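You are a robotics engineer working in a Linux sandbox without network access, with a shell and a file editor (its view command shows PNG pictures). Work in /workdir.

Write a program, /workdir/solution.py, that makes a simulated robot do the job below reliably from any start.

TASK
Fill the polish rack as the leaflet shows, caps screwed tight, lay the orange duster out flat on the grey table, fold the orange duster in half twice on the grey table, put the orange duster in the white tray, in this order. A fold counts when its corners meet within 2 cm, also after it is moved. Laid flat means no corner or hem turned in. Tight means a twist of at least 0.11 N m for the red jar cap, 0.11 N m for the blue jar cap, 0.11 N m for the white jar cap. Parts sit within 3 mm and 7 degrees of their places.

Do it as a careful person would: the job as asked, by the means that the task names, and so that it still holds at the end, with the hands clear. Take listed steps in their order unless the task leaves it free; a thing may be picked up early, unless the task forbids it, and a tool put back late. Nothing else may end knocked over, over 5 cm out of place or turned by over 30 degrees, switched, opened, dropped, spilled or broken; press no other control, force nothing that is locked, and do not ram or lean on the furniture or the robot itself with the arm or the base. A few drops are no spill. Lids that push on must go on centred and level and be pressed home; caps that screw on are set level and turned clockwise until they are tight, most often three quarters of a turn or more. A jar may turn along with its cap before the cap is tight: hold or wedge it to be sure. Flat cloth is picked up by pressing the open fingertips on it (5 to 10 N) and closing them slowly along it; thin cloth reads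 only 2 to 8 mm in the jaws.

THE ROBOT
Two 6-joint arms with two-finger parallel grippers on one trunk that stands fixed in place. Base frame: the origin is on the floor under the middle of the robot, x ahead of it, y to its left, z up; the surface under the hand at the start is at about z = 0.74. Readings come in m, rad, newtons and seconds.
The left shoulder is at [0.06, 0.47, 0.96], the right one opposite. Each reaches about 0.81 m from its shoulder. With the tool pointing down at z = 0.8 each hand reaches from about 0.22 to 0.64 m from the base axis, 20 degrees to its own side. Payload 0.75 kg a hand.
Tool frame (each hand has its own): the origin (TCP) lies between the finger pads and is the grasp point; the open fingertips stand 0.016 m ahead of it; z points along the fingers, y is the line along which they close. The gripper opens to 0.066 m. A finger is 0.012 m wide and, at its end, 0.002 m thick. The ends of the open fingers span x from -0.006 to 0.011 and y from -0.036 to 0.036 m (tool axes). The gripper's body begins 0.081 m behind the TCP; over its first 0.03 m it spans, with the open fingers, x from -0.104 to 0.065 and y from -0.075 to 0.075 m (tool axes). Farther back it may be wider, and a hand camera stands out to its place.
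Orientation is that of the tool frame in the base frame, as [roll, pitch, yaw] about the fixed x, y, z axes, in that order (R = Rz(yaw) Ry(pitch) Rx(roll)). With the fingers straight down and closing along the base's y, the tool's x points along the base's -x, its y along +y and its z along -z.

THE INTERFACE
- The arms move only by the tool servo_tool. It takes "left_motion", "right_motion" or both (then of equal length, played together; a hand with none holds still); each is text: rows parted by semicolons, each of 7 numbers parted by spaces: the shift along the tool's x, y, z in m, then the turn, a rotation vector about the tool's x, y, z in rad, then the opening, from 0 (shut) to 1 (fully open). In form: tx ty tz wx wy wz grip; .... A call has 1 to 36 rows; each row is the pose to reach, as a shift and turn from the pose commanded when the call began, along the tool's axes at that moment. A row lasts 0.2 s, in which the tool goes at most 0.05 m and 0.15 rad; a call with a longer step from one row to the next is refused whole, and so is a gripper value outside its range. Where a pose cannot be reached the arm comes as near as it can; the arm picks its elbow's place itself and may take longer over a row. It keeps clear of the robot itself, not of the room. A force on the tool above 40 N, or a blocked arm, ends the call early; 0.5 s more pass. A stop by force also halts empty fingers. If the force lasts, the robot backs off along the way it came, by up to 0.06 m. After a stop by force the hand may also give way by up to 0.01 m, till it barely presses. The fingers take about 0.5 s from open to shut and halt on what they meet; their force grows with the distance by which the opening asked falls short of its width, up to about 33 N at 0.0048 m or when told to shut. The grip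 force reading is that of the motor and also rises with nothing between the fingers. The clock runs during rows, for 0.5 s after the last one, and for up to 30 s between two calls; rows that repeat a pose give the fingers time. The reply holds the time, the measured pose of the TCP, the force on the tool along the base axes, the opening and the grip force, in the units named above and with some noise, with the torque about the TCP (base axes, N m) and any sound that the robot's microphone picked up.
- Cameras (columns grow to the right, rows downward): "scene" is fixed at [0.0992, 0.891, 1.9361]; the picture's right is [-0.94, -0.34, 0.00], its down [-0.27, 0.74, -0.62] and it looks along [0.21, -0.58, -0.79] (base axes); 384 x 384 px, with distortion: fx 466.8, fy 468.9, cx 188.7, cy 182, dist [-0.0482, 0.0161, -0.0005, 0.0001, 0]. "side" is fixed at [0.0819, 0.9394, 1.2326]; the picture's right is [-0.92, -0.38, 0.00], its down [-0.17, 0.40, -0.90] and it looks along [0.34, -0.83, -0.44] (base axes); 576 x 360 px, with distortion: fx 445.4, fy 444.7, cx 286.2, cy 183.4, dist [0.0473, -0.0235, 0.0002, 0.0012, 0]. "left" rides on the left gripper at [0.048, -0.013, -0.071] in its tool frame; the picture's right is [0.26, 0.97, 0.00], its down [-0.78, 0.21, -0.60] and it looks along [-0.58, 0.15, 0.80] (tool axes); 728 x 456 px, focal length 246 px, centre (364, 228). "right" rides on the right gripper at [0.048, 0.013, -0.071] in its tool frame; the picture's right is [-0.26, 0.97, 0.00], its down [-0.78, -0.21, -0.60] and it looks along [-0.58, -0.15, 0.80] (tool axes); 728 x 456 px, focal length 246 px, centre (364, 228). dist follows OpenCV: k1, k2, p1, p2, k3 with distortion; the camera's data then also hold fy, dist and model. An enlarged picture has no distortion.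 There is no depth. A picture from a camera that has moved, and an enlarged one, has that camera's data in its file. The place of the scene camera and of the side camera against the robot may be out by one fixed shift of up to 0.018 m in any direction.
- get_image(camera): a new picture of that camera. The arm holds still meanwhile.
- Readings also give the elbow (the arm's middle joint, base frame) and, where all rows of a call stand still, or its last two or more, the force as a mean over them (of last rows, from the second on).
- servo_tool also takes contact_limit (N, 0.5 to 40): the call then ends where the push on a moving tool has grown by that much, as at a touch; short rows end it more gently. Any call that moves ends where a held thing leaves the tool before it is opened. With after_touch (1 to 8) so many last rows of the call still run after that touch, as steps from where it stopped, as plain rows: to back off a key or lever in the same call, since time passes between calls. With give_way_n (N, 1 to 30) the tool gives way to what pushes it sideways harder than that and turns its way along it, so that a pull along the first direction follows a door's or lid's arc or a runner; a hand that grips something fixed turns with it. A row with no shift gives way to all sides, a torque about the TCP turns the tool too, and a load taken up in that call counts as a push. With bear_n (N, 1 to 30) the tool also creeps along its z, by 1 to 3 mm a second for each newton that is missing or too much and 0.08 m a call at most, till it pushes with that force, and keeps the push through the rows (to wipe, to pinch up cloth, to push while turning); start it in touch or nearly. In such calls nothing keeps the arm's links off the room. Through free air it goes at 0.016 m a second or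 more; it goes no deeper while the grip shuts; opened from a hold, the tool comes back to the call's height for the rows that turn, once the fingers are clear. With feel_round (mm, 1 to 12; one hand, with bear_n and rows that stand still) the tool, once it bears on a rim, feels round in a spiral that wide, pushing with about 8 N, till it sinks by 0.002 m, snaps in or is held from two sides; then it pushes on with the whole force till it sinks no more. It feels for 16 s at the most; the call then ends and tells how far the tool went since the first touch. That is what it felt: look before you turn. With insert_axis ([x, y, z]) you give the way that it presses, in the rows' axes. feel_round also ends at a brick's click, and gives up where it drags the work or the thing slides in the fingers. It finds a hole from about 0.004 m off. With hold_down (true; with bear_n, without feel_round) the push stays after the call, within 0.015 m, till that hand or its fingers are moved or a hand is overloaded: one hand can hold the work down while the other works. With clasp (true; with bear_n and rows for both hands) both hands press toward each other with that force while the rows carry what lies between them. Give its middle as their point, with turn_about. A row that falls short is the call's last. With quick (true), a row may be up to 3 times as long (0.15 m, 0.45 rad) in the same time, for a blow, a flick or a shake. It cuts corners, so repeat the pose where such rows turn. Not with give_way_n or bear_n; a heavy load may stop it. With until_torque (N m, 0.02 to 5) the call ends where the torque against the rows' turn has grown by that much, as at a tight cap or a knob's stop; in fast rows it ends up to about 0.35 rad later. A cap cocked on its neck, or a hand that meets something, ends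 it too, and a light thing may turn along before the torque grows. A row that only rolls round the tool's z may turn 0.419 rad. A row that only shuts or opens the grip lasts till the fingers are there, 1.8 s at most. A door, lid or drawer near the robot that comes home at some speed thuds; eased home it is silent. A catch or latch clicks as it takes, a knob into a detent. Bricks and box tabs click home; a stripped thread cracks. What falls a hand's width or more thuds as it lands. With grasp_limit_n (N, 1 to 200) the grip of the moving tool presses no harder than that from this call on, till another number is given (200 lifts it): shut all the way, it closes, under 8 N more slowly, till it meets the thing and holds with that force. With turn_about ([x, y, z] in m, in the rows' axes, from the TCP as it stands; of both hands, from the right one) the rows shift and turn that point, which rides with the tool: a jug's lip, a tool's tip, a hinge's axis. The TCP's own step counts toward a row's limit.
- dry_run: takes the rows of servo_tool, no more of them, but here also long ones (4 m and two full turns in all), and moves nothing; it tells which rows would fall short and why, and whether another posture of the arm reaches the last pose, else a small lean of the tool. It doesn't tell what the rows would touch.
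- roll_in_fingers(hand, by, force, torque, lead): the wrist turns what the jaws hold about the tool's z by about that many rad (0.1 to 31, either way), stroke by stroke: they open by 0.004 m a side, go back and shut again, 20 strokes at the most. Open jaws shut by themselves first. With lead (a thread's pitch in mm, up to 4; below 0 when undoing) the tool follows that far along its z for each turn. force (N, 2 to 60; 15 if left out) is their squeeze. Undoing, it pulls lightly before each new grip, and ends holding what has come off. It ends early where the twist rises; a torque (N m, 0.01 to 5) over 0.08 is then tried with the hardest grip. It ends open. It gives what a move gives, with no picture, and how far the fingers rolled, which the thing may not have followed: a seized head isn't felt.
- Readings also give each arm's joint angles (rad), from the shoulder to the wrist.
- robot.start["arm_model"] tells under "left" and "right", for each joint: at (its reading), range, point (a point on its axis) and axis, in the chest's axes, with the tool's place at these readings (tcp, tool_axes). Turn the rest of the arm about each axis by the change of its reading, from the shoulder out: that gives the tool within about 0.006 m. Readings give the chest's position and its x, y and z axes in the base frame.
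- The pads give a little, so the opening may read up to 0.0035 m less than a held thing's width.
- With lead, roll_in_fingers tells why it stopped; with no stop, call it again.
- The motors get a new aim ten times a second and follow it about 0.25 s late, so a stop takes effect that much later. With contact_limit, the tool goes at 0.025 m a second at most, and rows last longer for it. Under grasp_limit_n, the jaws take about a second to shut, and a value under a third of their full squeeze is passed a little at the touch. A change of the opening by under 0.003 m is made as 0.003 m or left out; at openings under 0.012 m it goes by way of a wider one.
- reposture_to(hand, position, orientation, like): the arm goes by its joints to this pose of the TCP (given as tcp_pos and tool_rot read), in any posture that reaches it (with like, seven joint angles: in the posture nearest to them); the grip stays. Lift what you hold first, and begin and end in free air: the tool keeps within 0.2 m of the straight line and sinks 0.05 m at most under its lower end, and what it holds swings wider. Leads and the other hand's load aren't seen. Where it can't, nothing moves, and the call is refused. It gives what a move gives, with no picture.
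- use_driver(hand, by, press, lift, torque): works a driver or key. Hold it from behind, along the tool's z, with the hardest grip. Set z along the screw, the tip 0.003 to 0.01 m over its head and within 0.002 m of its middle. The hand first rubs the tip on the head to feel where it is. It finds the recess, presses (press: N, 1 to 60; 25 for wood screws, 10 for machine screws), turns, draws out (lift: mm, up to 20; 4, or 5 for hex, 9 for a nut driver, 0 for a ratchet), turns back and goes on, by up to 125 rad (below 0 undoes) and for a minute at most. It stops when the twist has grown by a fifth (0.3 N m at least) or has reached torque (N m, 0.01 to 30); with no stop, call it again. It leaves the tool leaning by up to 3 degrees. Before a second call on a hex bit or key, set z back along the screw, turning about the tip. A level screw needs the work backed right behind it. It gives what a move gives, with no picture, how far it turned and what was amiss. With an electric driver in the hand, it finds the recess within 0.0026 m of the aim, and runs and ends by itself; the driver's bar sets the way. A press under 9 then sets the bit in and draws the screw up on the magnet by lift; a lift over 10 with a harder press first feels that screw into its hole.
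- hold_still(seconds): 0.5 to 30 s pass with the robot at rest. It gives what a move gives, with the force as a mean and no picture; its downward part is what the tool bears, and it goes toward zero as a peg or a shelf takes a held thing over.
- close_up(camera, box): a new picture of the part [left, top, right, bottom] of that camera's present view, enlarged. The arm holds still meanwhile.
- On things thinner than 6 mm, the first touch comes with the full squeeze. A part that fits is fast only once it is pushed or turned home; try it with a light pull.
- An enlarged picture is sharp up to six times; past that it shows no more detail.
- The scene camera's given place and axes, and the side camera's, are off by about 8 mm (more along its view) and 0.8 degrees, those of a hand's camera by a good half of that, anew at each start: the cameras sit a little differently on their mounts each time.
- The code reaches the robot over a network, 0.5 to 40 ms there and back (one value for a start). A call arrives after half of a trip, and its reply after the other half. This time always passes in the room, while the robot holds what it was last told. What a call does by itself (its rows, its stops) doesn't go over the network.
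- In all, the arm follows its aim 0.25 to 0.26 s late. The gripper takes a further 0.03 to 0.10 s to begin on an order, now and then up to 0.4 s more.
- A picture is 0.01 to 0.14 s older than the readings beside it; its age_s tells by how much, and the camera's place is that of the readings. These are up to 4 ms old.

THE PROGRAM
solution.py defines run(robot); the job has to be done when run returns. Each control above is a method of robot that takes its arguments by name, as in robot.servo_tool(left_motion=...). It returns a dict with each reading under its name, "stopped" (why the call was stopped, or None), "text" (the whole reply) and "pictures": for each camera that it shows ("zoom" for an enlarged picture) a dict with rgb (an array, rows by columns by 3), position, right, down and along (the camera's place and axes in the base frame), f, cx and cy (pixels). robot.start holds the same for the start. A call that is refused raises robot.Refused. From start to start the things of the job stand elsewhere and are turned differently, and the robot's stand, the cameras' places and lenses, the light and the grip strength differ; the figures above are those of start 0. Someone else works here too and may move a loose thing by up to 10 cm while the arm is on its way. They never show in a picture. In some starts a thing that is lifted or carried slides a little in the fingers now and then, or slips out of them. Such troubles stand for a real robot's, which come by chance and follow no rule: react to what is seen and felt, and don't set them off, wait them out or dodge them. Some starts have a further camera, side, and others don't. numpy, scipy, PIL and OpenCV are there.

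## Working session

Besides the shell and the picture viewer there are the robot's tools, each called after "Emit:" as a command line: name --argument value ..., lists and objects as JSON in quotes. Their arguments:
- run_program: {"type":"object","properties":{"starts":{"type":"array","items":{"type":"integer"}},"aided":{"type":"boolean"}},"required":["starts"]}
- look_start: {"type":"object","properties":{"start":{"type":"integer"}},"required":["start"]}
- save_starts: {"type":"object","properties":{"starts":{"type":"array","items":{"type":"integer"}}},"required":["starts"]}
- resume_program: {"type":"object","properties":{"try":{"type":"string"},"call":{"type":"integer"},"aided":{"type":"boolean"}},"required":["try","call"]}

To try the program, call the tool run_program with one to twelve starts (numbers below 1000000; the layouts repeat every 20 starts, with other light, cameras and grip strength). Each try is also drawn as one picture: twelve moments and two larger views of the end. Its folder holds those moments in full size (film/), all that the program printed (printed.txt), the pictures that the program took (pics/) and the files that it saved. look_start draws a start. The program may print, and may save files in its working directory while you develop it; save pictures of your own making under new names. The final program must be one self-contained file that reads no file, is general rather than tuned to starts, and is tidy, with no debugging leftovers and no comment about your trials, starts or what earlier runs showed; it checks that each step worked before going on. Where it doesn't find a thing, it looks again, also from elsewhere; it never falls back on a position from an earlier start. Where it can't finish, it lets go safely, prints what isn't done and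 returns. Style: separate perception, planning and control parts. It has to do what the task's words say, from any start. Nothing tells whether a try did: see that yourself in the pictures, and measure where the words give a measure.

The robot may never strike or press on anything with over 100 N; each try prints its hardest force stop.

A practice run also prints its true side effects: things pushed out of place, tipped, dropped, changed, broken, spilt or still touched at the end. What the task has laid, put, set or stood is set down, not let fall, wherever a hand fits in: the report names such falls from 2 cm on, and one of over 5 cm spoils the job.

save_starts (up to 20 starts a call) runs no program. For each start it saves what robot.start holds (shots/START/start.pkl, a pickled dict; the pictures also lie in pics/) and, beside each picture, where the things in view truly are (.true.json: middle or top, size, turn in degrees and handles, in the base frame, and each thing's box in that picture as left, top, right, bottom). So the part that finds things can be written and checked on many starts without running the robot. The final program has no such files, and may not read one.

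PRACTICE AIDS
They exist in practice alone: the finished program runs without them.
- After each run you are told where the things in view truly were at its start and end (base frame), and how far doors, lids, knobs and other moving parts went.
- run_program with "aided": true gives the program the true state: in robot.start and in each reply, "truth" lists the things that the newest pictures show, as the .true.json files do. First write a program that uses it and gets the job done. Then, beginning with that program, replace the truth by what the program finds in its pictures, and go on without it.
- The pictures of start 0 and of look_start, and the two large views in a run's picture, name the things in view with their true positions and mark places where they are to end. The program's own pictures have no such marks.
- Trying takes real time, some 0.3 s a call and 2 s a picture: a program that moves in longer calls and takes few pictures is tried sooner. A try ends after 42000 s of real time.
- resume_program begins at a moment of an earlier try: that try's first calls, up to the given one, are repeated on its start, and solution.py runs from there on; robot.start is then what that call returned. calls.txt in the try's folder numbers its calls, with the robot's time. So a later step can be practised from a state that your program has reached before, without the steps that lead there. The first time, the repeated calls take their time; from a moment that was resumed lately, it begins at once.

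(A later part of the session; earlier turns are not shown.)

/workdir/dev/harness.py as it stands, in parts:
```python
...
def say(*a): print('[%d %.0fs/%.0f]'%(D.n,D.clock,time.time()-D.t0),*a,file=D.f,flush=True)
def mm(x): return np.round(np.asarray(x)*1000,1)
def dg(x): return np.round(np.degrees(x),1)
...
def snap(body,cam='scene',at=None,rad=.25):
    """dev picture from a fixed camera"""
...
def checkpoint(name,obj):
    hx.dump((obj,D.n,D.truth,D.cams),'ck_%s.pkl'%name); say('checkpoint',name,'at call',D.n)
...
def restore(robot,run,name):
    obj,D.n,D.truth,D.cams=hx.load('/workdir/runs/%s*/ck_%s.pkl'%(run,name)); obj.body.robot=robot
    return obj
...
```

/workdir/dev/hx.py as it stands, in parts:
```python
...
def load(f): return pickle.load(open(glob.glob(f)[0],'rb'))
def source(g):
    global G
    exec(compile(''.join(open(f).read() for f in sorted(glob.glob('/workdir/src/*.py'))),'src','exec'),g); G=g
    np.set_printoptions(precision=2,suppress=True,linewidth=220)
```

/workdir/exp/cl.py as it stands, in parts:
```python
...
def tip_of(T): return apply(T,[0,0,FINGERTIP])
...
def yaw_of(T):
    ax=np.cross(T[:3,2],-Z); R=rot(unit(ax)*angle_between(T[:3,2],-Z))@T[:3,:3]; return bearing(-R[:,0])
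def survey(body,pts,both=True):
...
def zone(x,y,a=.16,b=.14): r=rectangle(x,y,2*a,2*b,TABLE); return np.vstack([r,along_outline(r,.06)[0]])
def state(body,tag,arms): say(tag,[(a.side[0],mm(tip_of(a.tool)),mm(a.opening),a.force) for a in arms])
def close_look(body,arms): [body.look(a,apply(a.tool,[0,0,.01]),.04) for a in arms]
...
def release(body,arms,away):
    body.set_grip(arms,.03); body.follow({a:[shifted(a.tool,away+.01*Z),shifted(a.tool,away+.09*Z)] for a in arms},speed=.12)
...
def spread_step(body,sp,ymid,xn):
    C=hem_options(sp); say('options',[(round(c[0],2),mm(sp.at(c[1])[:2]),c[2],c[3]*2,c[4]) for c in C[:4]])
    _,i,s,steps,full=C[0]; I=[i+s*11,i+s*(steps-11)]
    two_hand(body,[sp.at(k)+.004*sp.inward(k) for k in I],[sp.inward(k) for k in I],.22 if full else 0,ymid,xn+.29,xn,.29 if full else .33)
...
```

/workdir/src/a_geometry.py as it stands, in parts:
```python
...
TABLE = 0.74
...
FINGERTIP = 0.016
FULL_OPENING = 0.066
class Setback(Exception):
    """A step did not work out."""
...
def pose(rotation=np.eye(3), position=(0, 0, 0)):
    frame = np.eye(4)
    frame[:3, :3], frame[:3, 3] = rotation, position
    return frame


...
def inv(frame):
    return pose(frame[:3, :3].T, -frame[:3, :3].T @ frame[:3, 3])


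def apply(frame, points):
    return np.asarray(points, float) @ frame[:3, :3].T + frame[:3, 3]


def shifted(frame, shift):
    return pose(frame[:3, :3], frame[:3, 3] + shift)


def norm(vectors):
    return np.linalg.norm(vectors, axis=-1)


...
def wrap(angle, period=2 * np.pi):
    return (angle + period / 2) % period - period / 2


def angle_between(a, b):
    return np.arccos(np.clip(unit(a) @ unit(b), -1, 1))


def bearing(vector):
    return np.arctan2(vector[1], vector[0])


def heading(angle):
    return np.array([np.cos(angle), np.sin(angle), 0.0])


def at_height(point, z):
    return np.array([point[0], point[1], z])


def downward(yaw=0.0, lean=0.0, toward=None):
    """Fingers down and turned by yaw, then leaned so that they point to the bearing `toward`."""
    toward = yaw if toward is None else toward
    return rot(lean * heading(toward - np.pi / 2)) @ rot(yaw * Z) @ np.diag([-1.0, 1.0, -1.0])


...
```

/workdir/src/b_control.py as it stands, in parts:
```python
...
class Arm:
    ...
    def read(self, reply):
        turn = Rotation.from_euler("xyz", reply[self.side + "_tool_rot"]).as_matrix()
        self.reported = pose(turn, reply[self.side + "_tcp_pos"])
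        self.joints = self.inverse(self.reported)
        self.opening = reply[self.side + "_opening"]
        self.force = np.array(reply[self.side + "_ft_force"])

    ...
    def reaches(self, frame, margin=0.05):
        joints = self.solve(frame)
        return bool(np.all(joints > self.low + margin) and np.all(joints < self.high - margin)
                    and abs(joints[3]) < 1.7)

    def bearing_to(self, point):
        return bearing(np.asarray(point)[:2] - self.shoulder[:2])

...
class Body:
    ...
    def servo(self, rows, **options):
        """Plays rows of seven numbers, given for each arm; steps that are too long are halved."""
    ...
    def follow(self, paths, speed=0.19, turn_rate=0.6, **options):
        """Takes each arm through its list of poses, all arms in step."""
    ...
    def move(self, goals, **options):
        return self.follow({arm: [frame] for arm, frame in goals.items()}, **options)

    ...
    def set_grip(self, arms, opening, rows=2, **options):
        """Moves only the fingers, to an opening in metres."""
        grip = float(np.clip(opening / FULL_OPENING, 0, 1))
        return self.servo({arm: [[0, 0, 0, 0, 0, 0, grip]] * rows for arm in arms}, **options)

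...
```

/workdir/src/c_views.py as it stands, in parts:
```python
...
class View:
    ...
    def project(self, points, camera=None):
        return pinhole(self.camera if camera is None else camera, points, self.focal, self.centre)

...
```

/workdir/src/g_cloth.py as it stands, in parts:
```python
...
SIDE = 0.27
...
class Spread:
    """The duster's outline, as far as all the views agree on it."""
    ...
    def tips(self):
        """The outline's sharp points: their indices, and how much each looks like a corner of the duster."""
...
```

```bash
cd /workdir && cat src/h_plan.py src/j_job.py exp/cl.py exp/x3.py dev/harness.py build.py dev/hx.py dev/sh.py dev/truth.py o.sh
```

```text
# ======================================================================================
# Planning
# ======================================================================================

SIGHT_LINE = unit(np.array([-0.23, 0.0, 1.0]))


def parking(arm):
    """Where a hand waits, high up and to its own side."""
    place = arm.shoulder + [0.22, -0.06 * arm.sense, 0.1]
    return pose(downward(arm.bearing_to(place)), place)


def looking_at(arm, target, turn, distance):
    """The tool pose of this orientation whose camera has the target in clear view past the fingers."""
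    eye = arm.true_mount(arm.errors)[:3, 3]
    return pose(turn, target - turn @ (eye + SIGHT_LINE * distance))


def sight_test(arm):
    """A function that tells which points the camera would see from a tool pose, past the open fingers."""
    mount = arm.true_mount(arm.errors)
    clear = cv2.erode(clear_of_fingers(mount, FULL_OPENING), np.ones((21, 21)))

    def in_sight(frame, points):
        columns, rows = np.clip(pinhole(frame @ mount, points), 0, PICTURE - 1).astype(int).T
        return clear[rows, columns] > 0

    return in_sight


def vantage(arm, points, side=None):
    """A pose from which the camera sees the points, from near by and steeply above, or from the given side."""
    centre, in_sight, options = np.mean(points, axis=0), sight_test(arm), []
    home = arm.bearing_to(centre)
    for lean, swing, roll, distance in itertools.product(np.arange(-0.3, 0.8, 0.12), (-0.8, 0, 0.8),
                                                         np.linspace(-1.6, 1.6, 9), (0.17, 0.22, 0.28, 0.35, 0.42)):
        frame = looking_at(arm, centre, downward(home + roll, lean, home + swing), distance)
        if frame[2, 3] > TABLE + 0.11 and frame[0, 3] > 0.2 and arm.reaches(frame):
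            rays = unit(apply(frame, arm.mount[:3, 3]) - points)
            steepness = rays[:, 2] if side is None else np.maximum(rays @ unit(Z + 0.6 * side), 0)
            options.append((np.mean(in_sight(frame, points) * steepness ** 1.5) - 0.4 * distance - 0.02 * abs(roll), frame))
    if not options:
        raise Setback(f"the {arm.side} hand cannot get a view of {np.round(centre, 2)}")
    return max(options, key=lambda option: option[0])[1]


def calibration_poses(arm, rack, count):
    """Poses that see the rack and differ as much as possible in every joint."""
    centre, in_sight, options = rack[:3, 3], sight_test(arm), []
    marks = apply(rack, RACK_EDGES[0][::12])
    steepest = 0.45 if norm(centre - arm.shoulder) < 0.7 else 0.8
    draws = np.random.default_rng(0).uniform([0.22, -0.55, 0.14, -1.7, 0, -np.pi], [centre[0], 0.15, 0.42, 1.7, steepest, np.pi],
                                             (12000, 6))
    for x, y, height, roll, lean, toward in draws:
        place = np.array([x, centre[1] + y, TABLE + height])
        frame = pose(downward(arm.bearing_to(place) + roll, lean, toward), place)
        if angle_between(place - centre, Z) < 1.0 and in_sight(frame, marks).mean() > 0.85 and arm.reaches(frame, 0.1):
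            joints = arm.solve(frame)
            if abs(joints[3]) < 0.9 and 0.4 < joints[4] < 1.9:
                options.append((frame, joints * [2, 1.5, 1, 1.5, 1, 1], norm(place - centre) + 0.08))
    if len(options) < count:
        raise Setback(f"the {arm.side} hand cannot get the rack into view")
    nearest = min(distance for _, _, distance in options)
    postures = np.array([posture for _, posture, _ in options])
    merit = np.array([(nearest / distance) ** 0.7 for _, _, distance in options])
    chosen = [int(np.argmin(norm(postures - postures.mean(axis=0))))]
    while len(chosen) < count:
        chosen.append(int(np.argmax(merit * norm(postures[:, None] - postures[chosen]).min(axis=1))))
    tour = chosen[:1]
    while len(tour) < count:
        tour.append(min(set(chosen) - set(tour), key=lambda k: norm(postures[k] - postures[tour[-1]])))
    return [options[k][0] for k in tour]


# ======================================================================================
# The job
# ======================================================================================

class Bench:
    """Gets the robot ready: finds the rack and calibrates both arms on it."""

    def __init__(self, body):
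        self.body = body
        self.rack = None

    def search_rack(self, arm):
        for y, lean in ((0.35, 0.45), (0.35, 0.2), (0.15, 0.45), (0.55, 0.45), (0.35, 0.7)):
            self.body.move({arm: pose(downward(0, lean), [0.36, y, TABLE + 0.28])})
            view = self.body.look(arm)
            for rack in rack_candidates(view, (0.3, y - 0.3), (0.7, y + 0.3), np.radians(np.arange(0, 360, 5)))[:1]:
                close = self.body.look(arm, apply(rack, RACK_OUTLINE), 0.04)
                yaws = bearing(rack[:3, 0]) + np.radians([-4, 0, 4, 176, 180, 184])
                rack = spot_rack(close, rack[:2, 3] - 0.03, rack[:2, 3] + 0.03, yaws)
                if rack is not None:
                    return rack_pose(*rack[:2, 3], bearing(rack[:3, 0]))
        raise Setback("the rack was not found")

    def calibrate(self, arm, free_rack):
        sightings, misfit = [], []
        for frame in calibration_poses(arm, self.rack, 10):
            self.body.move({arm: frame}, rest=1)
            view = self.body.look(arm, apply(self.rack, RACK_OUTLINE), 0.025 if len(sightings) > 2 else 0.06)
            yaws = bearing(self.rack[:3, 0]) + np.radians([-6, -3, 0, 3, 6])
            rack = spot_rack(view, self.rack[:2, 3] - 0.06, self.rack[:2, 3] + 0.06, yaws)
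            if rack is not None:
                sightings.append((view, view.project(apply(rack, RACK_MARKS))))
                self.rack, misfit = calibrate(arm, sightings, self.rack, free_rack)
        return len(sightings) >= 6 and np.sort(misfit)[-2] < 1.0

    def prepare(self):
        left, right = self.body.arms
        self.body.move({right: parking(right)})
        self.rack = self.search_rack(left)
        self.calibrate(left, True)
        self.body.move({left: parking(left)})
        self.calibrate(right, False)
        self.body.move({right: parking(right)})


def leaning(arm,tip,yaw,lean=0,toward=None):
    """tool pose with its fingertips at tip"""
    for l in np.arange(lean,1.25,.03):
        R=downward(yaw,l,arm.bearing_to(tip) if toward is None else toward); T=pose(R,np.array(tip)-FINGERTIP*R[:,2])
        if arm.reaches(T): return T
    raise Setback('unreachable %s %s'%(arm.side,tip))
def tip_of(T): return apply(T,[0,0,FINGERTIP])
def near_yaw(arm,p,yaw): return arm.bearing_to(p)+wrap(yaw-arm.bearing_to(p),np.pi)
def pinch_pose(arm,p,closing,dev=.8):
    best=[]
    for d in np.linspace(-dev,dev,13):
        yaw=near_yaw(arm,p,bearing(closing)-np.pi/2+d)
        try: T=leaning(arm,p,yaw,0,yaw)
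        except Setback: continue
        l=angle_between(T[:3,2],-Z)
        if l<.85: best.append((abs(d)+.8*l,T))
    if not best: raise Setback('no pinch')
    return min(best,key=lambda o:o[0])[1]
def yaw_of(T):
    ax=np.cross(T[:3,2],-Z); R=rot(unit(ax)*angle_between(T[:3,2],-Z))@T[:3,:3]; return bearing(-R[:,0])
def survey(body,pts,both=True):
    views=[]; pts=np.array(pts)
    for k in range(4):
        arm=body.arms[::-1][k%2]; other=body.arms[arm is body.left]
        G={arm:vantage(arm,pts)}
        if norm(other.tool[:3,3]-G[arm][:3,3])<.35: G[other]=parking(other)
        body.move(G,grip=1); views.append(body.look(arm)); sp=Spread(views)
        pts=sp.outline[::20] if k==0 or not len(sp.unseen) else np.vstack([sp.unseen[::3],sp.outline[::100]])
        if not len(sp.unseen) and k>0: break
    chart_png(views,sp); say('survey',len(views),'area %.2f'%(sp.area/SIDE**2),'unseen',len(sp.unseen),[(*mm(sp.at(i)[:2]).astype(int).tolist(),round(l,2)) for i,l in zip(*sp.tips())],'\n      truth',cloth_truth())
    return sp
def zone(x,y,a=.16,b=.14): r=rectangle(x,y,2*a,2*b,TABLE); return np.vstack([r,along_outline(r,.06)[0]])
def state(body,tag,arms): say(tag,[(a.side[0],mm(tip_of(a.tool)),mm(a.opening),a.force) for a in arms])
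def close_look(body,arms): [body.look(a,apply(a.tool,[0,0,.01]),.04) for a in arms]
def pinch(body,G,width=.04,force=7,rows=10,look=1):
    arms=list(G); g=width/FULL_OPENING
    body.move({a:shifted(G[a],.08*Z) for a in G},grip=g)
    body.move({a:shifted(G[a],.025*Z) for a in G},speed=.1)
    body.move({a:shifted(G[a],.004*Z) for a in G},speed=.05)
    body.servo({a:[[0,0,0,0,0,0,g]]*4 for a in G},bear_n=force); state(body,' borne',arms)
    if look>1: close_look(body,arms)
    r=body.servo({a:[[0,0,0,0,0,0,x] for x in [*np.linspace(g,0,rows+1)[1:],0,0]] for a in G},bear_n=force)
    if r['stopped']: body.set_grip(arms,0,4)
    state(body,' shut',arms)
    body.move({a:shifted(a.tool,.04*Z) for a in G},speed=.08); state(body,' lifted',arms)
    if look: close_look(body,arms)
def release(body,arms,away):
    body.set_grip(arms,.03); body.follow({a:[shifted(a.tool,away+.01*Z),shifted(a.tool,away+.09*Z)] for a in arms},speed=.12)
def hem_options(sp):
    idx,like=sp.tips(); n=len(sp.outline); out=[]
    for k,i in enumerate(idx):
        for s in (1,-1):
            for m in range(1,len(idx)):
                kk=(k+s*m)%len(idx); steps=(s*(idx[kk]-i))%n
                if .19<steps*STEP<.31 and norm(sp.at(i)-sp.at(idx[kk]))>.13: out.append((like[k]*like[kk]*.8**(m-1),i,s,steps,True))
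            steps=20
            while steps<130:
                P=sp.at(i+s*np.arange(steps+1)); e=unit(P[-1]-P[0])
                if np.abs(np.cross(P-P[0],e)[:,2]).max()>.008: break
                steps+=2
            if steps*STEP>.12: out.append((like[k]*steps*STEP/SIDE*.6,i,s,steps-4,False))
    return sorted(out,key=lambda o:-o[0])
def two_hand(body,pts,inwards,gap2,ymid,x0,x1,h0):
    flip=pts[0][1]<pts[1][1]; order=[1,0] if flip else [0,1]
    P={a:pts[k] for a,k in zip(body.arms,order)}
    G={a:pinch_pose(a,at_height(pts[k],TABLE+.003),inwards[k]) for a,k in zip(body.arms,order)}
    pinch(body,G,look=2)
    L,R=body.arms; span=tip_of(L.tool)-tip_of(R.tool); gap=norm(span); gap2=max(gap,gap2); turn=wrap(np.pi/2-bearing(span)); mid=(tip_of(L.tool)+tip_of(R.tool))/2
    yaws={a:yaw_of(a.tool) for a in P}; yc=ymid+(-1 if flip else 1)*(SIDE-.04-gap2)/2
    twist={a:wrap(-yaws[a]+np.pi/2-turn,np.pi)+turn for a in P}
    def at(c,s=1): return {a:leaning(a,c-a.sense*(gap+s*(gap2-gap))/2*heading(np.pi/2-(1-s)*turn),yaws[a]+s*twist[a]) for a in P}
    top=np.array([x0,yc,TABLE+h0])
    W=[at(at_height(mid+(top-mid)*s**2,mid[2]+(top[2]-mid[2])*np.sin(s*np.pi/2)),s) for s in np.linspace(0,1,6)[1:]]
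    body.follow({a:[w[a] for w in W] for a in P},speed=.15,rest=3); snap(body,'side',[x0,yc,TABLE+.15],.35); state(body,' hung',P)
    W=[at(np.array([x0+(x1-x0)*s,yc,TABLE+.02+(h0-.02)*max(0,1-s/.9)])) for s in np.linspace(0,1,11)[1:]]
    body.follow({a:[w[a] for w in W] for a in P},speed=.12); snap(body,'side',[(x0+x1)/2,yc,TABLE+.05],.25); state(body,' laid',P)
    release(body,list(P),.02*np.sign(x1-x0)*X)
def spread_step(body,sp,ymid,xn):
    C=hem_options(sp); say('options',[(round(c[0],2),mm(sp.at(c[1])[:2]),c[2],c[3]*2,c[4]) for c in C[:4]])
    _,i,s,steps,full=C[0]; I=[i+s*11,i+s*(steps-11)]
    two_hand(body,[sp.at(k)+.004*sp.inward(k) for k in I],[sp.inward(k) for k in I],.22 if full else 0,ymid,xn+.29,xn,.29 if full else .33)
def from_dish(body,ymid,xn):
    L,R=body.arms
    body.move({R:vantage(R,zone(.42,-.33,.12,.12))}); v=body.look(R); sp=Spread([v],TABLE+.035); chart_png([v],sp,(.22,-.6),(.8,0),TABLE+.035)
    far=sp.outline[np.argmax(norm(sp.outline-sp.centre))]; g=sp.centre+.4*(far-sp.centre); e=unit(far-sp.centre)
    G=pinch_pose(R,at_height(g,TABLE+.022),np.cross(e,Z))
    body.move({R:shifted(G,.09*Z)},grip=.7); body.move({R:G},speed=.06)
    body.set_grip([R],0,4); state(body,'shut',[R]); body.look(R); yaw=yaw_of(R.tool)
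    body.follow({R:[leaning(R,at_height(sp.centre,TABLE+.2),yaw),leaning(R,at_height(sp.centre,TABLE+.38),yaw)]})
    body.move({R:leaning(R,[xn,ymid,TABLE+.36],yaw)},rest=2); state(body,'up',[R]); snap(body,'side',[xn,ymid,TABLE+.2],.35)
    body.follow({R:[leaning(R,[xn+dx,ymid,TABLE+h],yaw) for dx,h in ((0,.3),(.06,.22),(.13,.14),(.2,.07),(.27,.04))]},speed=.15)
    release(body,[R],0*X)
exec(open('/workdir/exp/cl.py').read())
def run(robot):
    b=restore(robot,'015_start7','s0'); body=b.body; y=-.03; xn=.35
    for k in range(1,4):
        sp=survey(body,zone(.48,y)); checkpoint('s%d'%k,(b))
        if sp.area>.96*SIDE**2 or k==3: break
        spread_step(body,sp,y,xn)
import sys,time,os; sys.path.insert(0,'/workdir/dev')
import hx; hx.G=globals()
np.set_printoptions(precision=1,suppress=True,linewidth=220)
class D: n=0; clock=0; truth={}; t0=time.time(); f=open('out.txt','w'); reply=None; verbose=False; nv=0
def say(*a): print('[%d %.0fs/%.0f]'%(D.n,D.clock,time.time()-D.t0),*a,file=D.f,flush=True)
def mm(x): return np.round(np.asarray(x)*1000,1)
def dg(x): return np.round(np.degrees(x),1)
def diff(A,B): return '%s %s'%(mm(A[:3,3]-B[:3,3]),dg(rotvec(A[:3,:3]@B[:3,:3].T)))
_call=Body.call
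def call(s,control,**kw):
    D.n+=1; r=_call(s,control,**kw); D.clock=r.get('clock',D.clock)
    if 'left_tcp_pos' in r: D.reply=r
    for t in r.get('truth') or []: D.truth[t['name']]=t
    short=[k for k in r if 'short' in k]
    if r.get('stopped') or short or D.verbose: say('  call',control,{k:v for k,v in kw.items() if 'motion' not in k},r.get('stopped'),[(k,r[k]) for k in short])
    return r
Body.call=call
_look=Body.look
os.makedirs('v',exist_ok=True)
def look(s,*a,**k):
    v=_look(s,*a,**k); v.n=D.n; hx.dump(v,'v/%04d.pkl'%D.n); return v
Body.look=look
def snap(body,cam='scene',at=None,rad=.25):
    """dev picture from a fixed camera"""
    p=D.cams.get(cam) or D.cams['scene']; cam=cam if cam in D.cams else 'scene'
    if at is None: r=body.call('get_image',camera=cam); im=r['pictures'][cam]['rgb']
    else:
        d=np.array(at)-p['position']; z=d@p['along']; c=np.array([p['f']*(d@p['right'])/z+p['cx'],p['f']*(d@p['down'])/z+p['cy']]); q=p['f']*rad/z; H,W=p['rgb'].shape[:2]
        try: r=body.call('close_up',camera=cam,box=[int(x) for x in (max(0,c[0]-q),max(0,c[1]-q*H/W),min(W,c[0]+q),min(H,c[1]+q*H/W))]); im=r['pictures']['zoom']['rgb']
        except Setback: return
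    cv2.imwrite('v/%04d.png'%D.n,im[...,::-1])
def checkpoint(name,obj):
    hx.dump((obj,D.n,D.truth,D.cams),'ck_%s.pkl'%name); say('checkpoint',name,'at call',D.n)
def begin(robot):
    D.cams={k:v for k,v in robot.start['pictures'].items() if k in('scene','side')}
    for t in robot.start.get('truth') or []: D.truth[t['name']]=t
def restore(robot,run,name):
    obj,D.n,D.truth,D.cams=hx.load('/workdir/runs/%s*/ck_%s.pkl'%(run,name)); obj.body.robot=robot
    return obj
def watch(name,show,owner=None):
    f=getattr(owner,name) if owner else globals()[name]
    def g(*a,**k):
        try: r=f(*a,**k)
        except Setback as e: say(name,'Setback',e); raise
        say(name,show(r,*a,**k)); return r
    if owner: setattr(owner,name,g)
    else: globals()[name]=g
def cloth_truth():
    d=D.truth.get('orange duster',{}); return (mm(d.get('own_corners',0)).astype(int).tolist(),'top',d.get('top_z'),'open',d.get('lies_open'))
def chart_png(views,sp=None,lo=(.22,-.3),hi=(.75,.35),z=TABLE+.004,marks=()):
    ch=Chart(lo,hi,z,.001); im=np.zeros(ch.points.shape,np.float32)
    for v in views[::-1]: s=v.sees(ch.points); im[s]=(v.colours(ch.points)/v.white()*170)[s]
    im=np.clip(im,0,255).astype(np.uint8)
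    if sp is not None: cv2.polylines(im,[ch.cells(sp.outline).astype(np.int32)],True,(0,255,0))
    for c in D.truth.get('orange duster',{}).get('own_corners',[]): cv2.circle(im,tuple(int(x) for x in ch.cells(c)),3,(0,0,255),-1)
    for c in marks: cv2.circle(im,tuple(int(x) for x in ch.cells(c)),4,(255,0,255),-1)
    cv2.imwrite('v/%04dc.png'%D.n,im.transpose(1,0,2)[::-1,::-1,::-1])
#!/usr/bin/env python
# usage: build.py [exp file] [NAME=value ...]   (no exp file: final build)
import sys,glob
src=''.join(open(f).read() for f in sorted(glob.glob('/workdir/src/*.py'))).rstrip('\n')+'\n'
if len(sys.argv)>1:
    src+='\n'+open('/workdir/dev/harness.py').read()+'\n'+''.join('%s=%r\n'%tuple(a.split('=',1)) for a in sys.argv[2:])+open('/workdir/exp/%s.py'%sys.argv[1]).read()
open('/workdir/solution.py','w').write(src)
compile(src,'solution.py','exec')
# pickling of objects whose classes live in the concatenated source
import pickle,glob,io,numpy as np
G={}
def _new(name): c=G[name]; return c.__new__(c)
class P(pickle.Pickler):
    def reducer_override(s,o):
        c=type(o)
        if G.get(c.__name__) is c and c.__module__==G['__name__']:
            d={k:v for k,v in o.__dict__.items() if k!='robot'}
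            if c.__name__=='View': d['rgb']=d['rgb'].astype(np.float16)
            return _new,(c.__name__,),d,None,None,_set
        return NotImplemented
def _set(o,d):
    if 'rgb' in d: d['rgb']=d['rgb'].astype(np.float32)
    o.__dict__.update(d)
def dump(o,f): P(open(f,'wb')).dump(o)
def load(f): return pickle.load(open(glob.glob(f)[0],'rb'))
def source(g):
    global G
    exec(compile(''.join(open(f).read() for f in sorted(glob.glob('/workdir/src/*.py'))),'src','exec'),g); G=g
    np.set_printoptions(precision=2,suppress=True,linewidth=220)
# sh.py RUN cols height [from] [to] [kinds]: montage of v/*.png (+ views if 'v' in kinds)
import sys,glob,os; sys.path.insert(0,'/workdir/dev')
import hx; hx.source(globals())
run,cols,H=sys.argv[1],int(sys.argv[2]),int(sys.argv[3]); a=int(sys.argv[4]) if len(sys.argv)>4 else 0; b=int(sys.argv[5]) if len(sys.argv)>5 else 1e9; kinds=sys.argv[6] if len(sys.argv)>6 else 'pc'
ims=[]
for f in sorted(glob.glob('/workdir/runs/%s*/v/*'%run)):
    n=os.path.basename(f); k='v' if n.endswith('pkl') else 'p' if n[4]=='.' else n[4]
    if not a<=int(n[:4])<=b or k not in kinds: continue
    im=hx.load(f).rgb[...,::-1].astype(np.uint8) if k=='v' else cv2.imread(f)
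    im=cv2.resize(im,None,fx=H/im.shape[0],fy=H/im.shape[0],interpolation=cv2.INTER_AREA)[:H].copy()
    cv2.putText(im,f.split('/')[3].split('start')[1]+':'+n[:-4].lstrip('0'),(2,12),0,.45,(0,255,255)); ims.append(im)
rows=[np.hstack(ims[i:i+cols]) for i in range(0,len(ims),cols)]; W=max(r.shape[1] for r in rows)
cv2.imwrite('/workdir/view/m.png',np.vstack([np.pad(r,((0,0),(0,W-r.shape[1]),(0,0))) for r in rows])); print(len(ims),W,H*len(rows))
import json,glob
def truth(i):
    T={}
    for f in glob.glob(f'/workdir/shots/{i}/pics/*.true.json'):
        for t in json.load(open(f))['things']: T[t['name']]=t
    return T
#!/bin/bash
# o.sh RUNPREFIX : print out.txt compactly
for f in /workdir/runs/$1*/out.txt; do echo "== $f"; sed -E 's/array//g; s/np\.float64//g; s/ +/ /g; s/\[ /[/g; s/ \]/]/g; s/\(\[/[/g; s/\]\)/]/g' $f; done
```

```bash
cd /workdir && ls runs | tail -8 && ./o.sh 016 | head -40 && python dev/sh.py 016 3 330 0 80 pc
```

```text
011_start2
011_start7
012_start10
012_start7
013_start7
014_start7
015_start7
016_start7
== /workdir/runs/016_start7/out.txt
[66 142s/130] survey 2 area 0.52 unseen 0 [(667, -53, (0.25)), (662, -19, (0.25)), (356, 56, (0.99)), (403, -126, (1.0))] 
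 truth [[357, 63, 745], [408, -128, 743], [595, -9, 743], [552, -59, 748]], 'top', 0.78, 'open', 0.53)
[66 142s/130] checkpoint s1 at call 66
[66 142s/130] options [((0.99), [356.2, 56.4], 1, np.int64(214), True), ((0.99), [403.8, -126.1], -1, np.int64(214), True), ((0.3), [356.2, 56.4], 1, 128, False), ((0.25), [667.2, -53.5], -1, np.int64(294), True)]
[68 148s/136] call servo_tool {} stopped in row 1 (right hand): the arm was blocked (hand on the other arm); the commanded pose is now the measured one []
[69 151s/140] call servo_tool {} stopped in row 11 (right hand): the arm was blocked (hand on the other arm); the commanded pose is now the measured one []
[70 153s/143] borne [('l', [381.1, 48.1, 751.5], (40.0), [-3.4, 4.1, 2.7]), ('r', [455.2, -160.8, 745.4], (39.7), [-5.1, -3.8, 2.])]
[73 158s/162] shut [('l', [384.8, 45.5, 744.4], (0.0), [-6.3, 8.5, 8.6]), ('r', [452.3, -162.1, 739.6], (0.0), [-6.7, -5.8, 11.5])]
[74 159s/165] lifted [('l', [382.2, 48.1, 771.2], (0.0), [-1.3, 0.8, -4.4]), ('r', [452.7, -164.2, 768.8], (0.0), [1.3, -0.4, -5.8])]
[78 164s/171] hung [('l', [639.5, 87.1, 1036.6], (0.0), [-13. , 8.2, -3.4]), ('r', [637. , -138.6, 1034.6], (0.0), [-8.4, -3.2, -1.2])]
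[80 168s/176] laid [('l', [352.3, 88.6, 752.4], (0.0), [6.1, -9.7, -3.4]), ('r', [354.3, -139.4, 756.3], (0.0), [6.4, 6.7, -4.1])]
[86 183s/191] survey 2 area 0.52 unseen 0 [(665, -52, (0.79)), (656, -15, (0.14)), (356, 58, (0.98)), (403, -128, (1.0))] 
 truth [[357, 63, 744], [408, -128, 743], [595, -9, 743], [552, -59, 748]], 'top', 0.78, 'open', 0.53)
[86 183s/191] checkpoint s2 at call 86
[86 183s/191] options [((0.97), [356.3, 58.4], 1, np.int64(216), True), ((0.97), [403.4, -128.4], -1, np.int64(216), True), ((0.79), [665.8, -52.9], -1, np.int64(290), True), ((0.79), [403.4, -128.4], 1, np.int64(290), True)]
[88 190s/197] call servo_tool {} stopped in row 2 (right hand): the arm was blocked (hand on the other arm); the commanded pose is now the measured one []
[90 194s/205] borne [('l', [383.7, 56.2, 748.9], (40.0), [-7.7, 27.4, 8.1]), ('r', [444.6, -161. , 739.8], (39.7), [1.8, -36.4, 2.])]
[93 195s/209] call servo_tool {'bear_n': 7} stopped in row 2 (right hand): the force on the tool passed its limit at 40 N (the readings are from after the stop) (hand on the other arm); the commanded pose is now the measured one []
[94 196s/212] shut [('l', [384.1, 56.1, 748.8], (0.0), [0.2, -1.7, -0.2]), ('r', [445.1, -161.3, 740.], (0.0), [2.6, 3.1, 3.3])]
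[95 197s/214] lifted [('l', [385.6, 54.3, 787.9], (0.0), [-0.9, 0.3, -4.5]), ('r', [442.5, -163.8, 776.7], (0.0), [-0.9, -0.7, -3.9])]
[99 202s/219] hung [('l', [639.6, 87.9, 1041.6], (0.0), [0.4, -0.6, 1.6]), ('r', [640.2, -143.5, 1039.], (0.0), [-5.9, -3.1, -1.])]
[101 208s/226] laid [('l', [349.5, 88.7, 752.], (0.0), [6.3, -8.4, -4.]), ('r', [349.9, -143.4, 756.6], (0.0), [7.3, 7.5, -4.2])]
[107 223s/241] survey 2 area 0.52 unseen 0 [(403, -128, (0.99)), (664, -52, (0.71)), (653, -15, (0.1)), (356, 58, (0.99))] 
 truth [[357, 63, 744], [408, -128, 743], [595, -9, 743], [551, -60, 748]], 'top', 0.78, 'open', 0.53)
[107 223s/241] checkpoint s3 at call 107
3 1467 330
```

View /workdir/view/m.png

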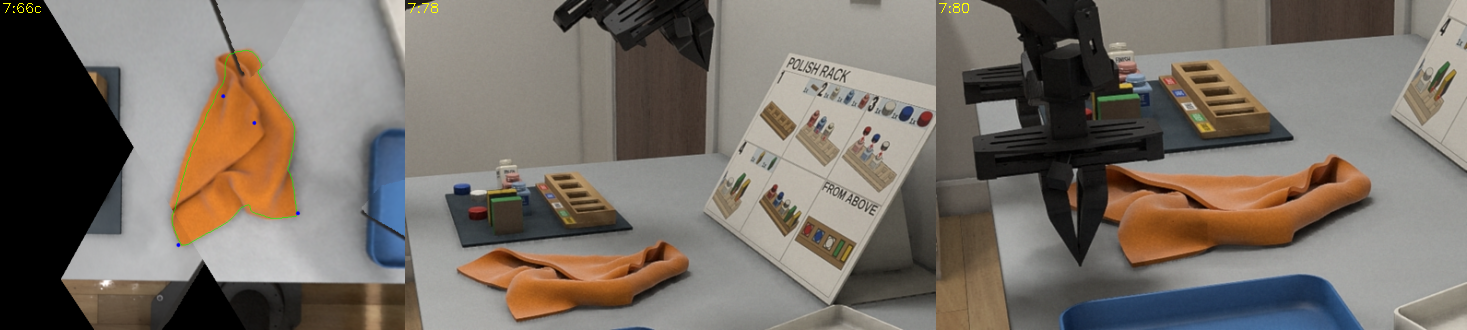

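```bash
cd /workdir && cat > exp/cl2.py <<'EOF'
exec(open('/workdir/exp/cl.py').read())
HAND=np.array([[[-.104,-.085,-.14],[.065,.085,-.081]],[[-.06,-.04,-.24],[.05,.04,-.14]],[[-.016,-.055,-.081],[.016,.055,-.03]],[[-.008,-.035,-.03],[.008,.035,.016]]])
HAND_PTS=np.vstack([[lo+(hi-lo)*s for s in itertools.product((0,.25,.5,.75,1),(0,.25,.5,.75,1),(0,1)) if {0,1}&set(s[:2])] for lo,hi in HAND])
def hand_gap(A,B):
    g=[]
    for a,b in ((A,B),(B,A)):
        p=apply(inv(b)@a,HAND_PTS)[:,None]
        g.append(norm(np.maximum(np.maximum(HAND[:,0]-p,p-HAND[:,1]),0)).min())
    return min(g)
def at_tip(tip,R): return pose(R,np.array(tip)-FINGERTIP*R[:,2])
def pinch_options(arm,p,closing,dev=.8,both=True):
    out=[]
    for d in np.linspace(-dev,dev,7) if dev else [0]:
        for half in (0,np.pi):
            yaw=bearing(closing)-np.pi/2+d+half
            off=abs(wrap(yaw-arm.bearing_to(p)))
            if off>2.2: continue
            for l in np.arange(-.6,.85,.1):
                T=at_tip(p,downward(yaw,l))
                if arm.reaches(T,.1) and arm.reaches(shifted(T,.08*Z)): out.append((abs(d)**2+.5*l*l+.1*off,T))
    return sorted(out,key=lambda o:o[0])
def pair(oa,ob,gap=.025):
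    for c,A,B in sorted(((a[0]+b[0],a[1],b[1]) for a in oa for b in ob),key=lambda o:o[0]):
        if hand_gap(A,B)>gap: return A,B
    raise Setback('no pair')
def describe(T): return 'yaw %.0f lean %.0f to %.0f'%(dg(yaw_of(T)),dg(angle_between(T[:3,2],-Z)),dg(bearing(T[:3,2])))
def pinch(body,G,width=.04,force=7,rows=8,look=1):
    arms=list(G); g=width/FULL_OPENING
    body.move({a:shifted(G[a],.06*Z) for a in G},grip=g)
    body.move({a:shifted(G[a],.02*Z) for a in G},speed=.1)
    body.move({a:shifted(G[a],.002*Z) for a in G},speed=.05); state(body,' down',arms)
    body.servo({a:[[0,0,0,0,0,0,g]]*4 for a in G},bear_n=force); state(body,' borne',arms)
    if look>1: close_look(body,arms)
    r=body.servo({a:[[0,0,0,0,0,0,x] for x in [*np.linspace(g,0,rows+1)[1:],0]] for a in G},bear_n=force)
    if r['stopped']: body.set_grip(arms,0,4)
    state(body,' shut',arms)
    body.move({a:shifted(a.tool,.04*Z) for a in G},speed=.08); state(body,' lifted',arms)
    if look: close_look(body,arms)
def carry_pair(body,c,gap,yaws,span=np.pi/2):
    """poses for both hands with tips gap apart about c"""
    L,R=body.arms; O=[]
    for a in body.arms:
        p=c-a.sense*gap/2*heading(span); o=[]
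        for l in np.arange(0,1.2,.08):
            for sw in (-.6,-.3,0,.3,.6):
                T=at_tip(p,downward(yaws[a],l,a.bearing_to(p)+sw))
                if a.reaches(T,.08): o.append((l*l+.1*sw*sw,T))
        O.append(sorted(o,key=lambda o:o[0])[:30])
    return dict(zip(body.arms,pair(*O,gap=.02)))
def two_hand(body,pts,inwards,gap2,ymid,x0,x1,h0):
    flip=pts[0][1]<pts[1][1]; order=[1,0] if flip else [0,1]
    G=dict(zip(body.arms,pair(*[pinch_options(a,at_height(pts[k],TABLE+.003),inwards[k]) for a,k in zip(body.arms,order)])))
    say('pinch',[describe(T) for T in G.values()],mm(hand_gap(*G.values())))
    pinch(body,G,look=2); P=body.arms
    L,R=body.arms; span=tip_of(L.tool)-tip_of(R.tool); gap=norm(span); gap2=max(gap,gap2); turn=wrap(np.pi/2-bearing(span)); mid=(tip_of(L.tool)+tip_of(R.tool))/2
    yaws={a:yaw_of(a.tool) for a in P}; yc=ymid+(-1 if flip else 1)*(SIDE-.04-gap2)/2
    def at(c,s=1): return carry_pair(body,c,gap+min(1,3*s)*(gap2-gap),{a:yaws[a]+s*turn for a in P},np.pi/2-(1-s)*turn)
    top=np.array([x0,yc,TABLE+h0])
    W=[at(at_height(mid+(top-mid)*s**2,mid[2]+(top[2]-mid[2])*np.sin(s*np.pi/2)),s) for s in np.linspace(0,1,6)[1:]]
    say([[describe(T) for T in w.values()] for w in W])
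    body.follow({a:[w[a] for w in W] for a in P},speed=.15,rest=3); snap(body,'side',[x0,yc,TABLE+.15],.35); state(body,' hung',P)
    W=[at(np.array([x0+(x1-x0)*s,yc,TABLE+.02+(h0-.02)*max(0,1-s/.9)])) for s in np.linspace(0,1,11)[1:]]
    body.follow({a:[w[a] for w in W] for a in P},speed=.12); snap(body,'side',[(x0+x1)/2,yc,TABLE+.05],.25); state(body,' laid',P)
    release(body,list(P),.02*np.sign(x1-x0)*X)
EOF
cat > exp/x3.py <<'EOF'
exec(open('/workdir/exp/cl2.py').read())
def run(robot):
    b=restore(robot,'016_start7','s1'); body=b.body; y=-.03; xn=.35
    sp=Spread([hx.load('/workdir/runs/016*/v/%04d.pkl'%k) for k in (64,66)])
    for k in range(2,4):
        spread_step(body,sp,y,xn)
        sp=survey(body,zone(.48,y)); checkpoint('s%d'%k,(b))
        if sp.area>.96*SIDE**2: break
EOF
ls runs/016*/v | head; ./build.py x3
```

```text
0064.pkl
0066.pkl
0066c.png
0071.pkl
0072.pkl
0075.pkl
0076.pkl
0078.png
0080.png
0084.pkl
```

Emit:
resume_program --try "016_start7" --call 66 --aided true

```text
start 7: the program ran to its end; ended at 184 s after 21 calls; force stops 0; side effects: none; picture: runs/017_start7/film.png
truly, at the start (base frame, m): coarse compound jar middle [0.485, 0.348, 0.773], turned -90.0 degrees; fine compound jar middle [0.485, 0.286, 0.773], turned -90.0 degrees; finish compound jar middle [0.492, 0.459, 0.771], turned 99.0 degrees; rough sanding block middle [0.45, 0.193, 0.774], turned -90.0 degrees; smooth sanding block middle [0.45, 0.239, 0.774], turned -90.0 degrees; red jar cap middle [0.415, 0.286, 0.753], turned 90.0 degrees; blue jar cap middle [0.406, 0.444, 0.753], turned -120.0 degrees; white jar cap middle [0.43, 0.389, 0.753], turned -86.0 degrees; orange duster middle [0.408, -0.352, 0.764], its own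 corners [[0.422, -0.334, 0.747], [0.479, -0.415, 0.75], [0.459, -0.319, 0.789], [0.319, -0.239, 0.782]], 32% lying open; grey table top [0.648, -0.005, 0.74], turned -90.0 degrees; linen tray top [0.708, -0.382, 0.744], turned -71.0 degrees; blue dish middle [0.435, -0.36, 0.755], turned -92.0 degrees; hard rubber board middle [0.51, 0.305, 0.743], turned -90.0 degrees
truly, at the end (base frame, m): coarse compound jar middle [0.485, 0.348, 0.773], turned -90.0 degrees; fine compound jar middle [0.485, 0.286, 0.773], turned -90.0 degrees; finish compound jar middle [0.492, 0.459, 0.771], turned 99.0 degrees; rough sanding block middle [0.45, 0.193, 0.774], turned -90.0 degrees; smooth sanding block middle [0.45, 0.239, 0.774], turned -90.0 degrees; red jar cap middle [0.415, 0.286, 0.753], turned 90.0 degrees; blue jar cap middle [0.406, 0.444, 0.753], turned -120.0 degrees; white jar cap middle [0.43, 0.389, 0.753], turned -86.0 degrees; orange duster middle [0.478, -0.03, 0.743], its own corners [[0.342, 0.114, 0.748], [0.333, -0.159, 0.744], [0.612, -0.173, 0.743], [0.615, 0.1, 0.756]], 100% lying open; grey table top [0.648, -0.005, 0.74], turned -90.0 degrees; linen tray top [0.708, -0.382, 0.744], turned -71.0 degrees; hard rubber board middle [0.51, 0.305, 0.743], turned -90.0 degrees; blue dish middle [0.435, -0.36, 0.755], turned -92.0 degrees; beech polish rack middle [0.58, 0.305, 0.759], turned -90.0 degrees
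```

```bash
cd /workdir && ./o.sh 017 | cut -c1-400 && python dev/sh.py 017 4 260 0 200 pcv
```

```text
== /workdir/runs/017_start7/out.txt
[66 0s/135] options [((0.99), [356.2, 56.5], 1, np.int64(214), True), ((0.99), [403.8, -126.1], -1, np.int64(214), True), ((0.3), [356.2, 56.5], 1, 128, False), ((0.25), [667.2, -53.5], -1, np.int64(294), True)]
[66 0s/135] pinch ['yaw -60 lean 23 to -60', 'yaw 97 lean 34 to 97'] 30.7
[69 150s/141] down [('l', [368.8, 38. , 746.3], (40.0), [-4.3, 6.2, 4.]), ('r', [405.9, -102.4, 748.2], (39.4), [-5.2, -4.3, 7.4])]
[70 151s/146] borne [('l', [373.5, 32.3, 744.6], (40.0), [-5. , 5.4, 9.3]), ('r', [408.5, -99.3, 747.7], (39.4), [-6. , -6.1, 9.6])]
[73 154s/157] call servo_tool {'bear_n': 7} stopped in row 6 (left hand): the held thing left the tool; the commanded pose is now the measured one []
[74 160s/179] shut [('l', [376.7, 25.9, 745.6], (3.4), [-1.7, 1.6, 0.9]), ('r', [411.9, -93.6, 748.4], (4.3), [0.3, 0. , 0.5])]
[75 162s/184] lifted [('l', [375.7, 27.9, 784.], (3.1), [1.8, -5.2, -5.]), ('r', [409.1, -95.8, 785.3], (2.5), [7.1, 5.5, -5.5])]
[77 162s/185] [['yaw -63 lean 23 to -69', 'yaw 94 lean 14 to 78'], ['yaw -66 lean 14 to -65', 'yaw 91 lean 9 to 40'], ['yaw -69 lean 14 to -61', 'yaw 88 lean 9 to 54'], ['yaw -72 lean 28 to -39', 'yaw 85 lean 18 to 34'], ['yaw -75 lean 46 to -34', 'yaw 82 lean 41 to 30']]
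[79 167s/199] hung [('l', [638.5, 87. , 1033.8], (2.8), [-13.1, 8. , -4.2]), ('r', [637.7, -136.1, 1022.2], (2.5), [12.9, 9.1, 2.4])]
[81 172s/211] laid [('l', [353.7, 86.8, 753.6], (2.5), [5.3, -8.5, -3.5]), ('r', [359.4, -133. , 765.4], (2.5), [6.4, 6.4, -4.2])]
[87 184s/223] survey 2 area 1.01 unseen 0 [(603, -174, (0.99)), (612, 89, (0.86)), (340, 103, (0.97)), (328, -160, (0.99))] 
 truth [[342, 114, 748], [333, -159, 744], [612, -173, 743], [615, 100, 756]], 'top', 0.756, 'open', 1.0)
[87 184s/223] checkpoint s2 at call 87
9 1666 780
```

View /workdir/view/m.png

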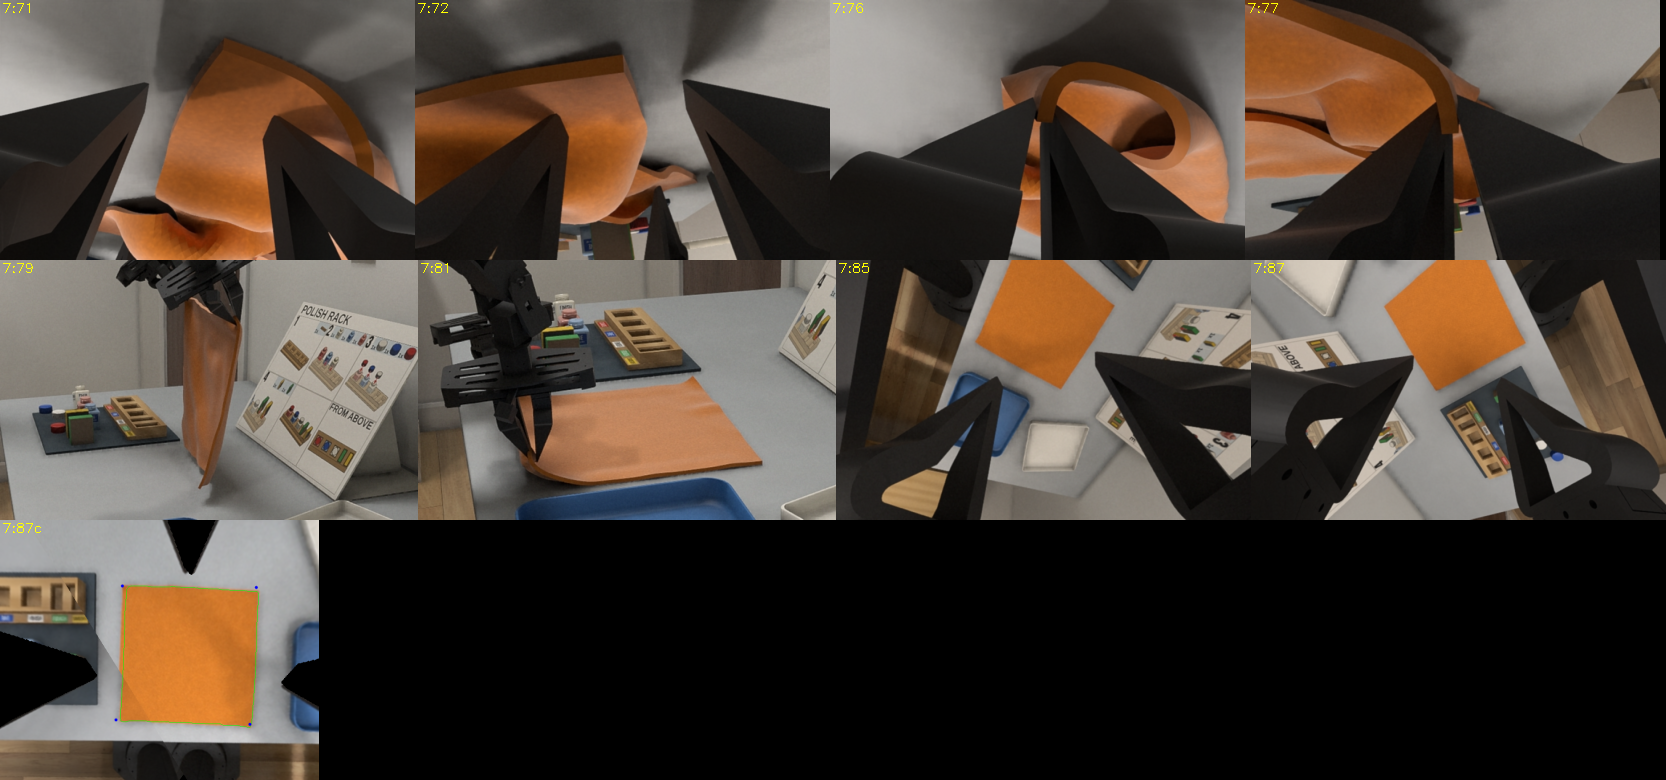

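```bash
cd /workdir
cat > /tmp/t.py <<'EOF'
import sys; sys.path.insert(0,'dev')
import hx; hx.source(globals())
ims=[]
for k in (85,87):
    v=hx.load('/workdir/runs/017*/v/%04d.pkl'%k); sp=Spread([v]); print(v.eye,[(np.round(sp.at(i)[:2]*1000),round(l,2)) for i,l in zip(*sp.tips())])
    im=v.rgb[...,::-1].astype(np.uint8); im=cv2.resize(im,None,fx=2,fy=2,interpolation=cv2.INTER_CUBIC)
    P=v.project(np.array([[342, 114, 748], [333, -159, 744], [612, -173, 743], [615, 100, 756]])/1000)*2
    for p in P: cv2.circle(im,tuple(int(x) for x in p),2,(255,0,0),-1)
    c=P.mean(0).astype(int); ims.append(im[0:520,max(0,c[0]-330):max(0,c[0]-330)+660])
cv2.imwrite('view/m.png',np.hstack(ims))
EOF
python /tmp/t.py
```

```text
[ 0.42 -0.09  1.15] [(array([ 603., -175.]), np.float64(0.99)), (array([614.,  97.]), np.float64(1.0)), (array([338.,  40.]), np.float64(0.15)), (array([ 328., -160.]), np.float64(0.99))]
[0.43 0.06 1.14] [(array([ 603., -180.]), np.float64(0.99)), (array([613.,  88.]), np.float64(0.86)), (array([340., 102.]), np.float64(0.97)), (array([ 335., -103.]), np.float64(0.08))]
```

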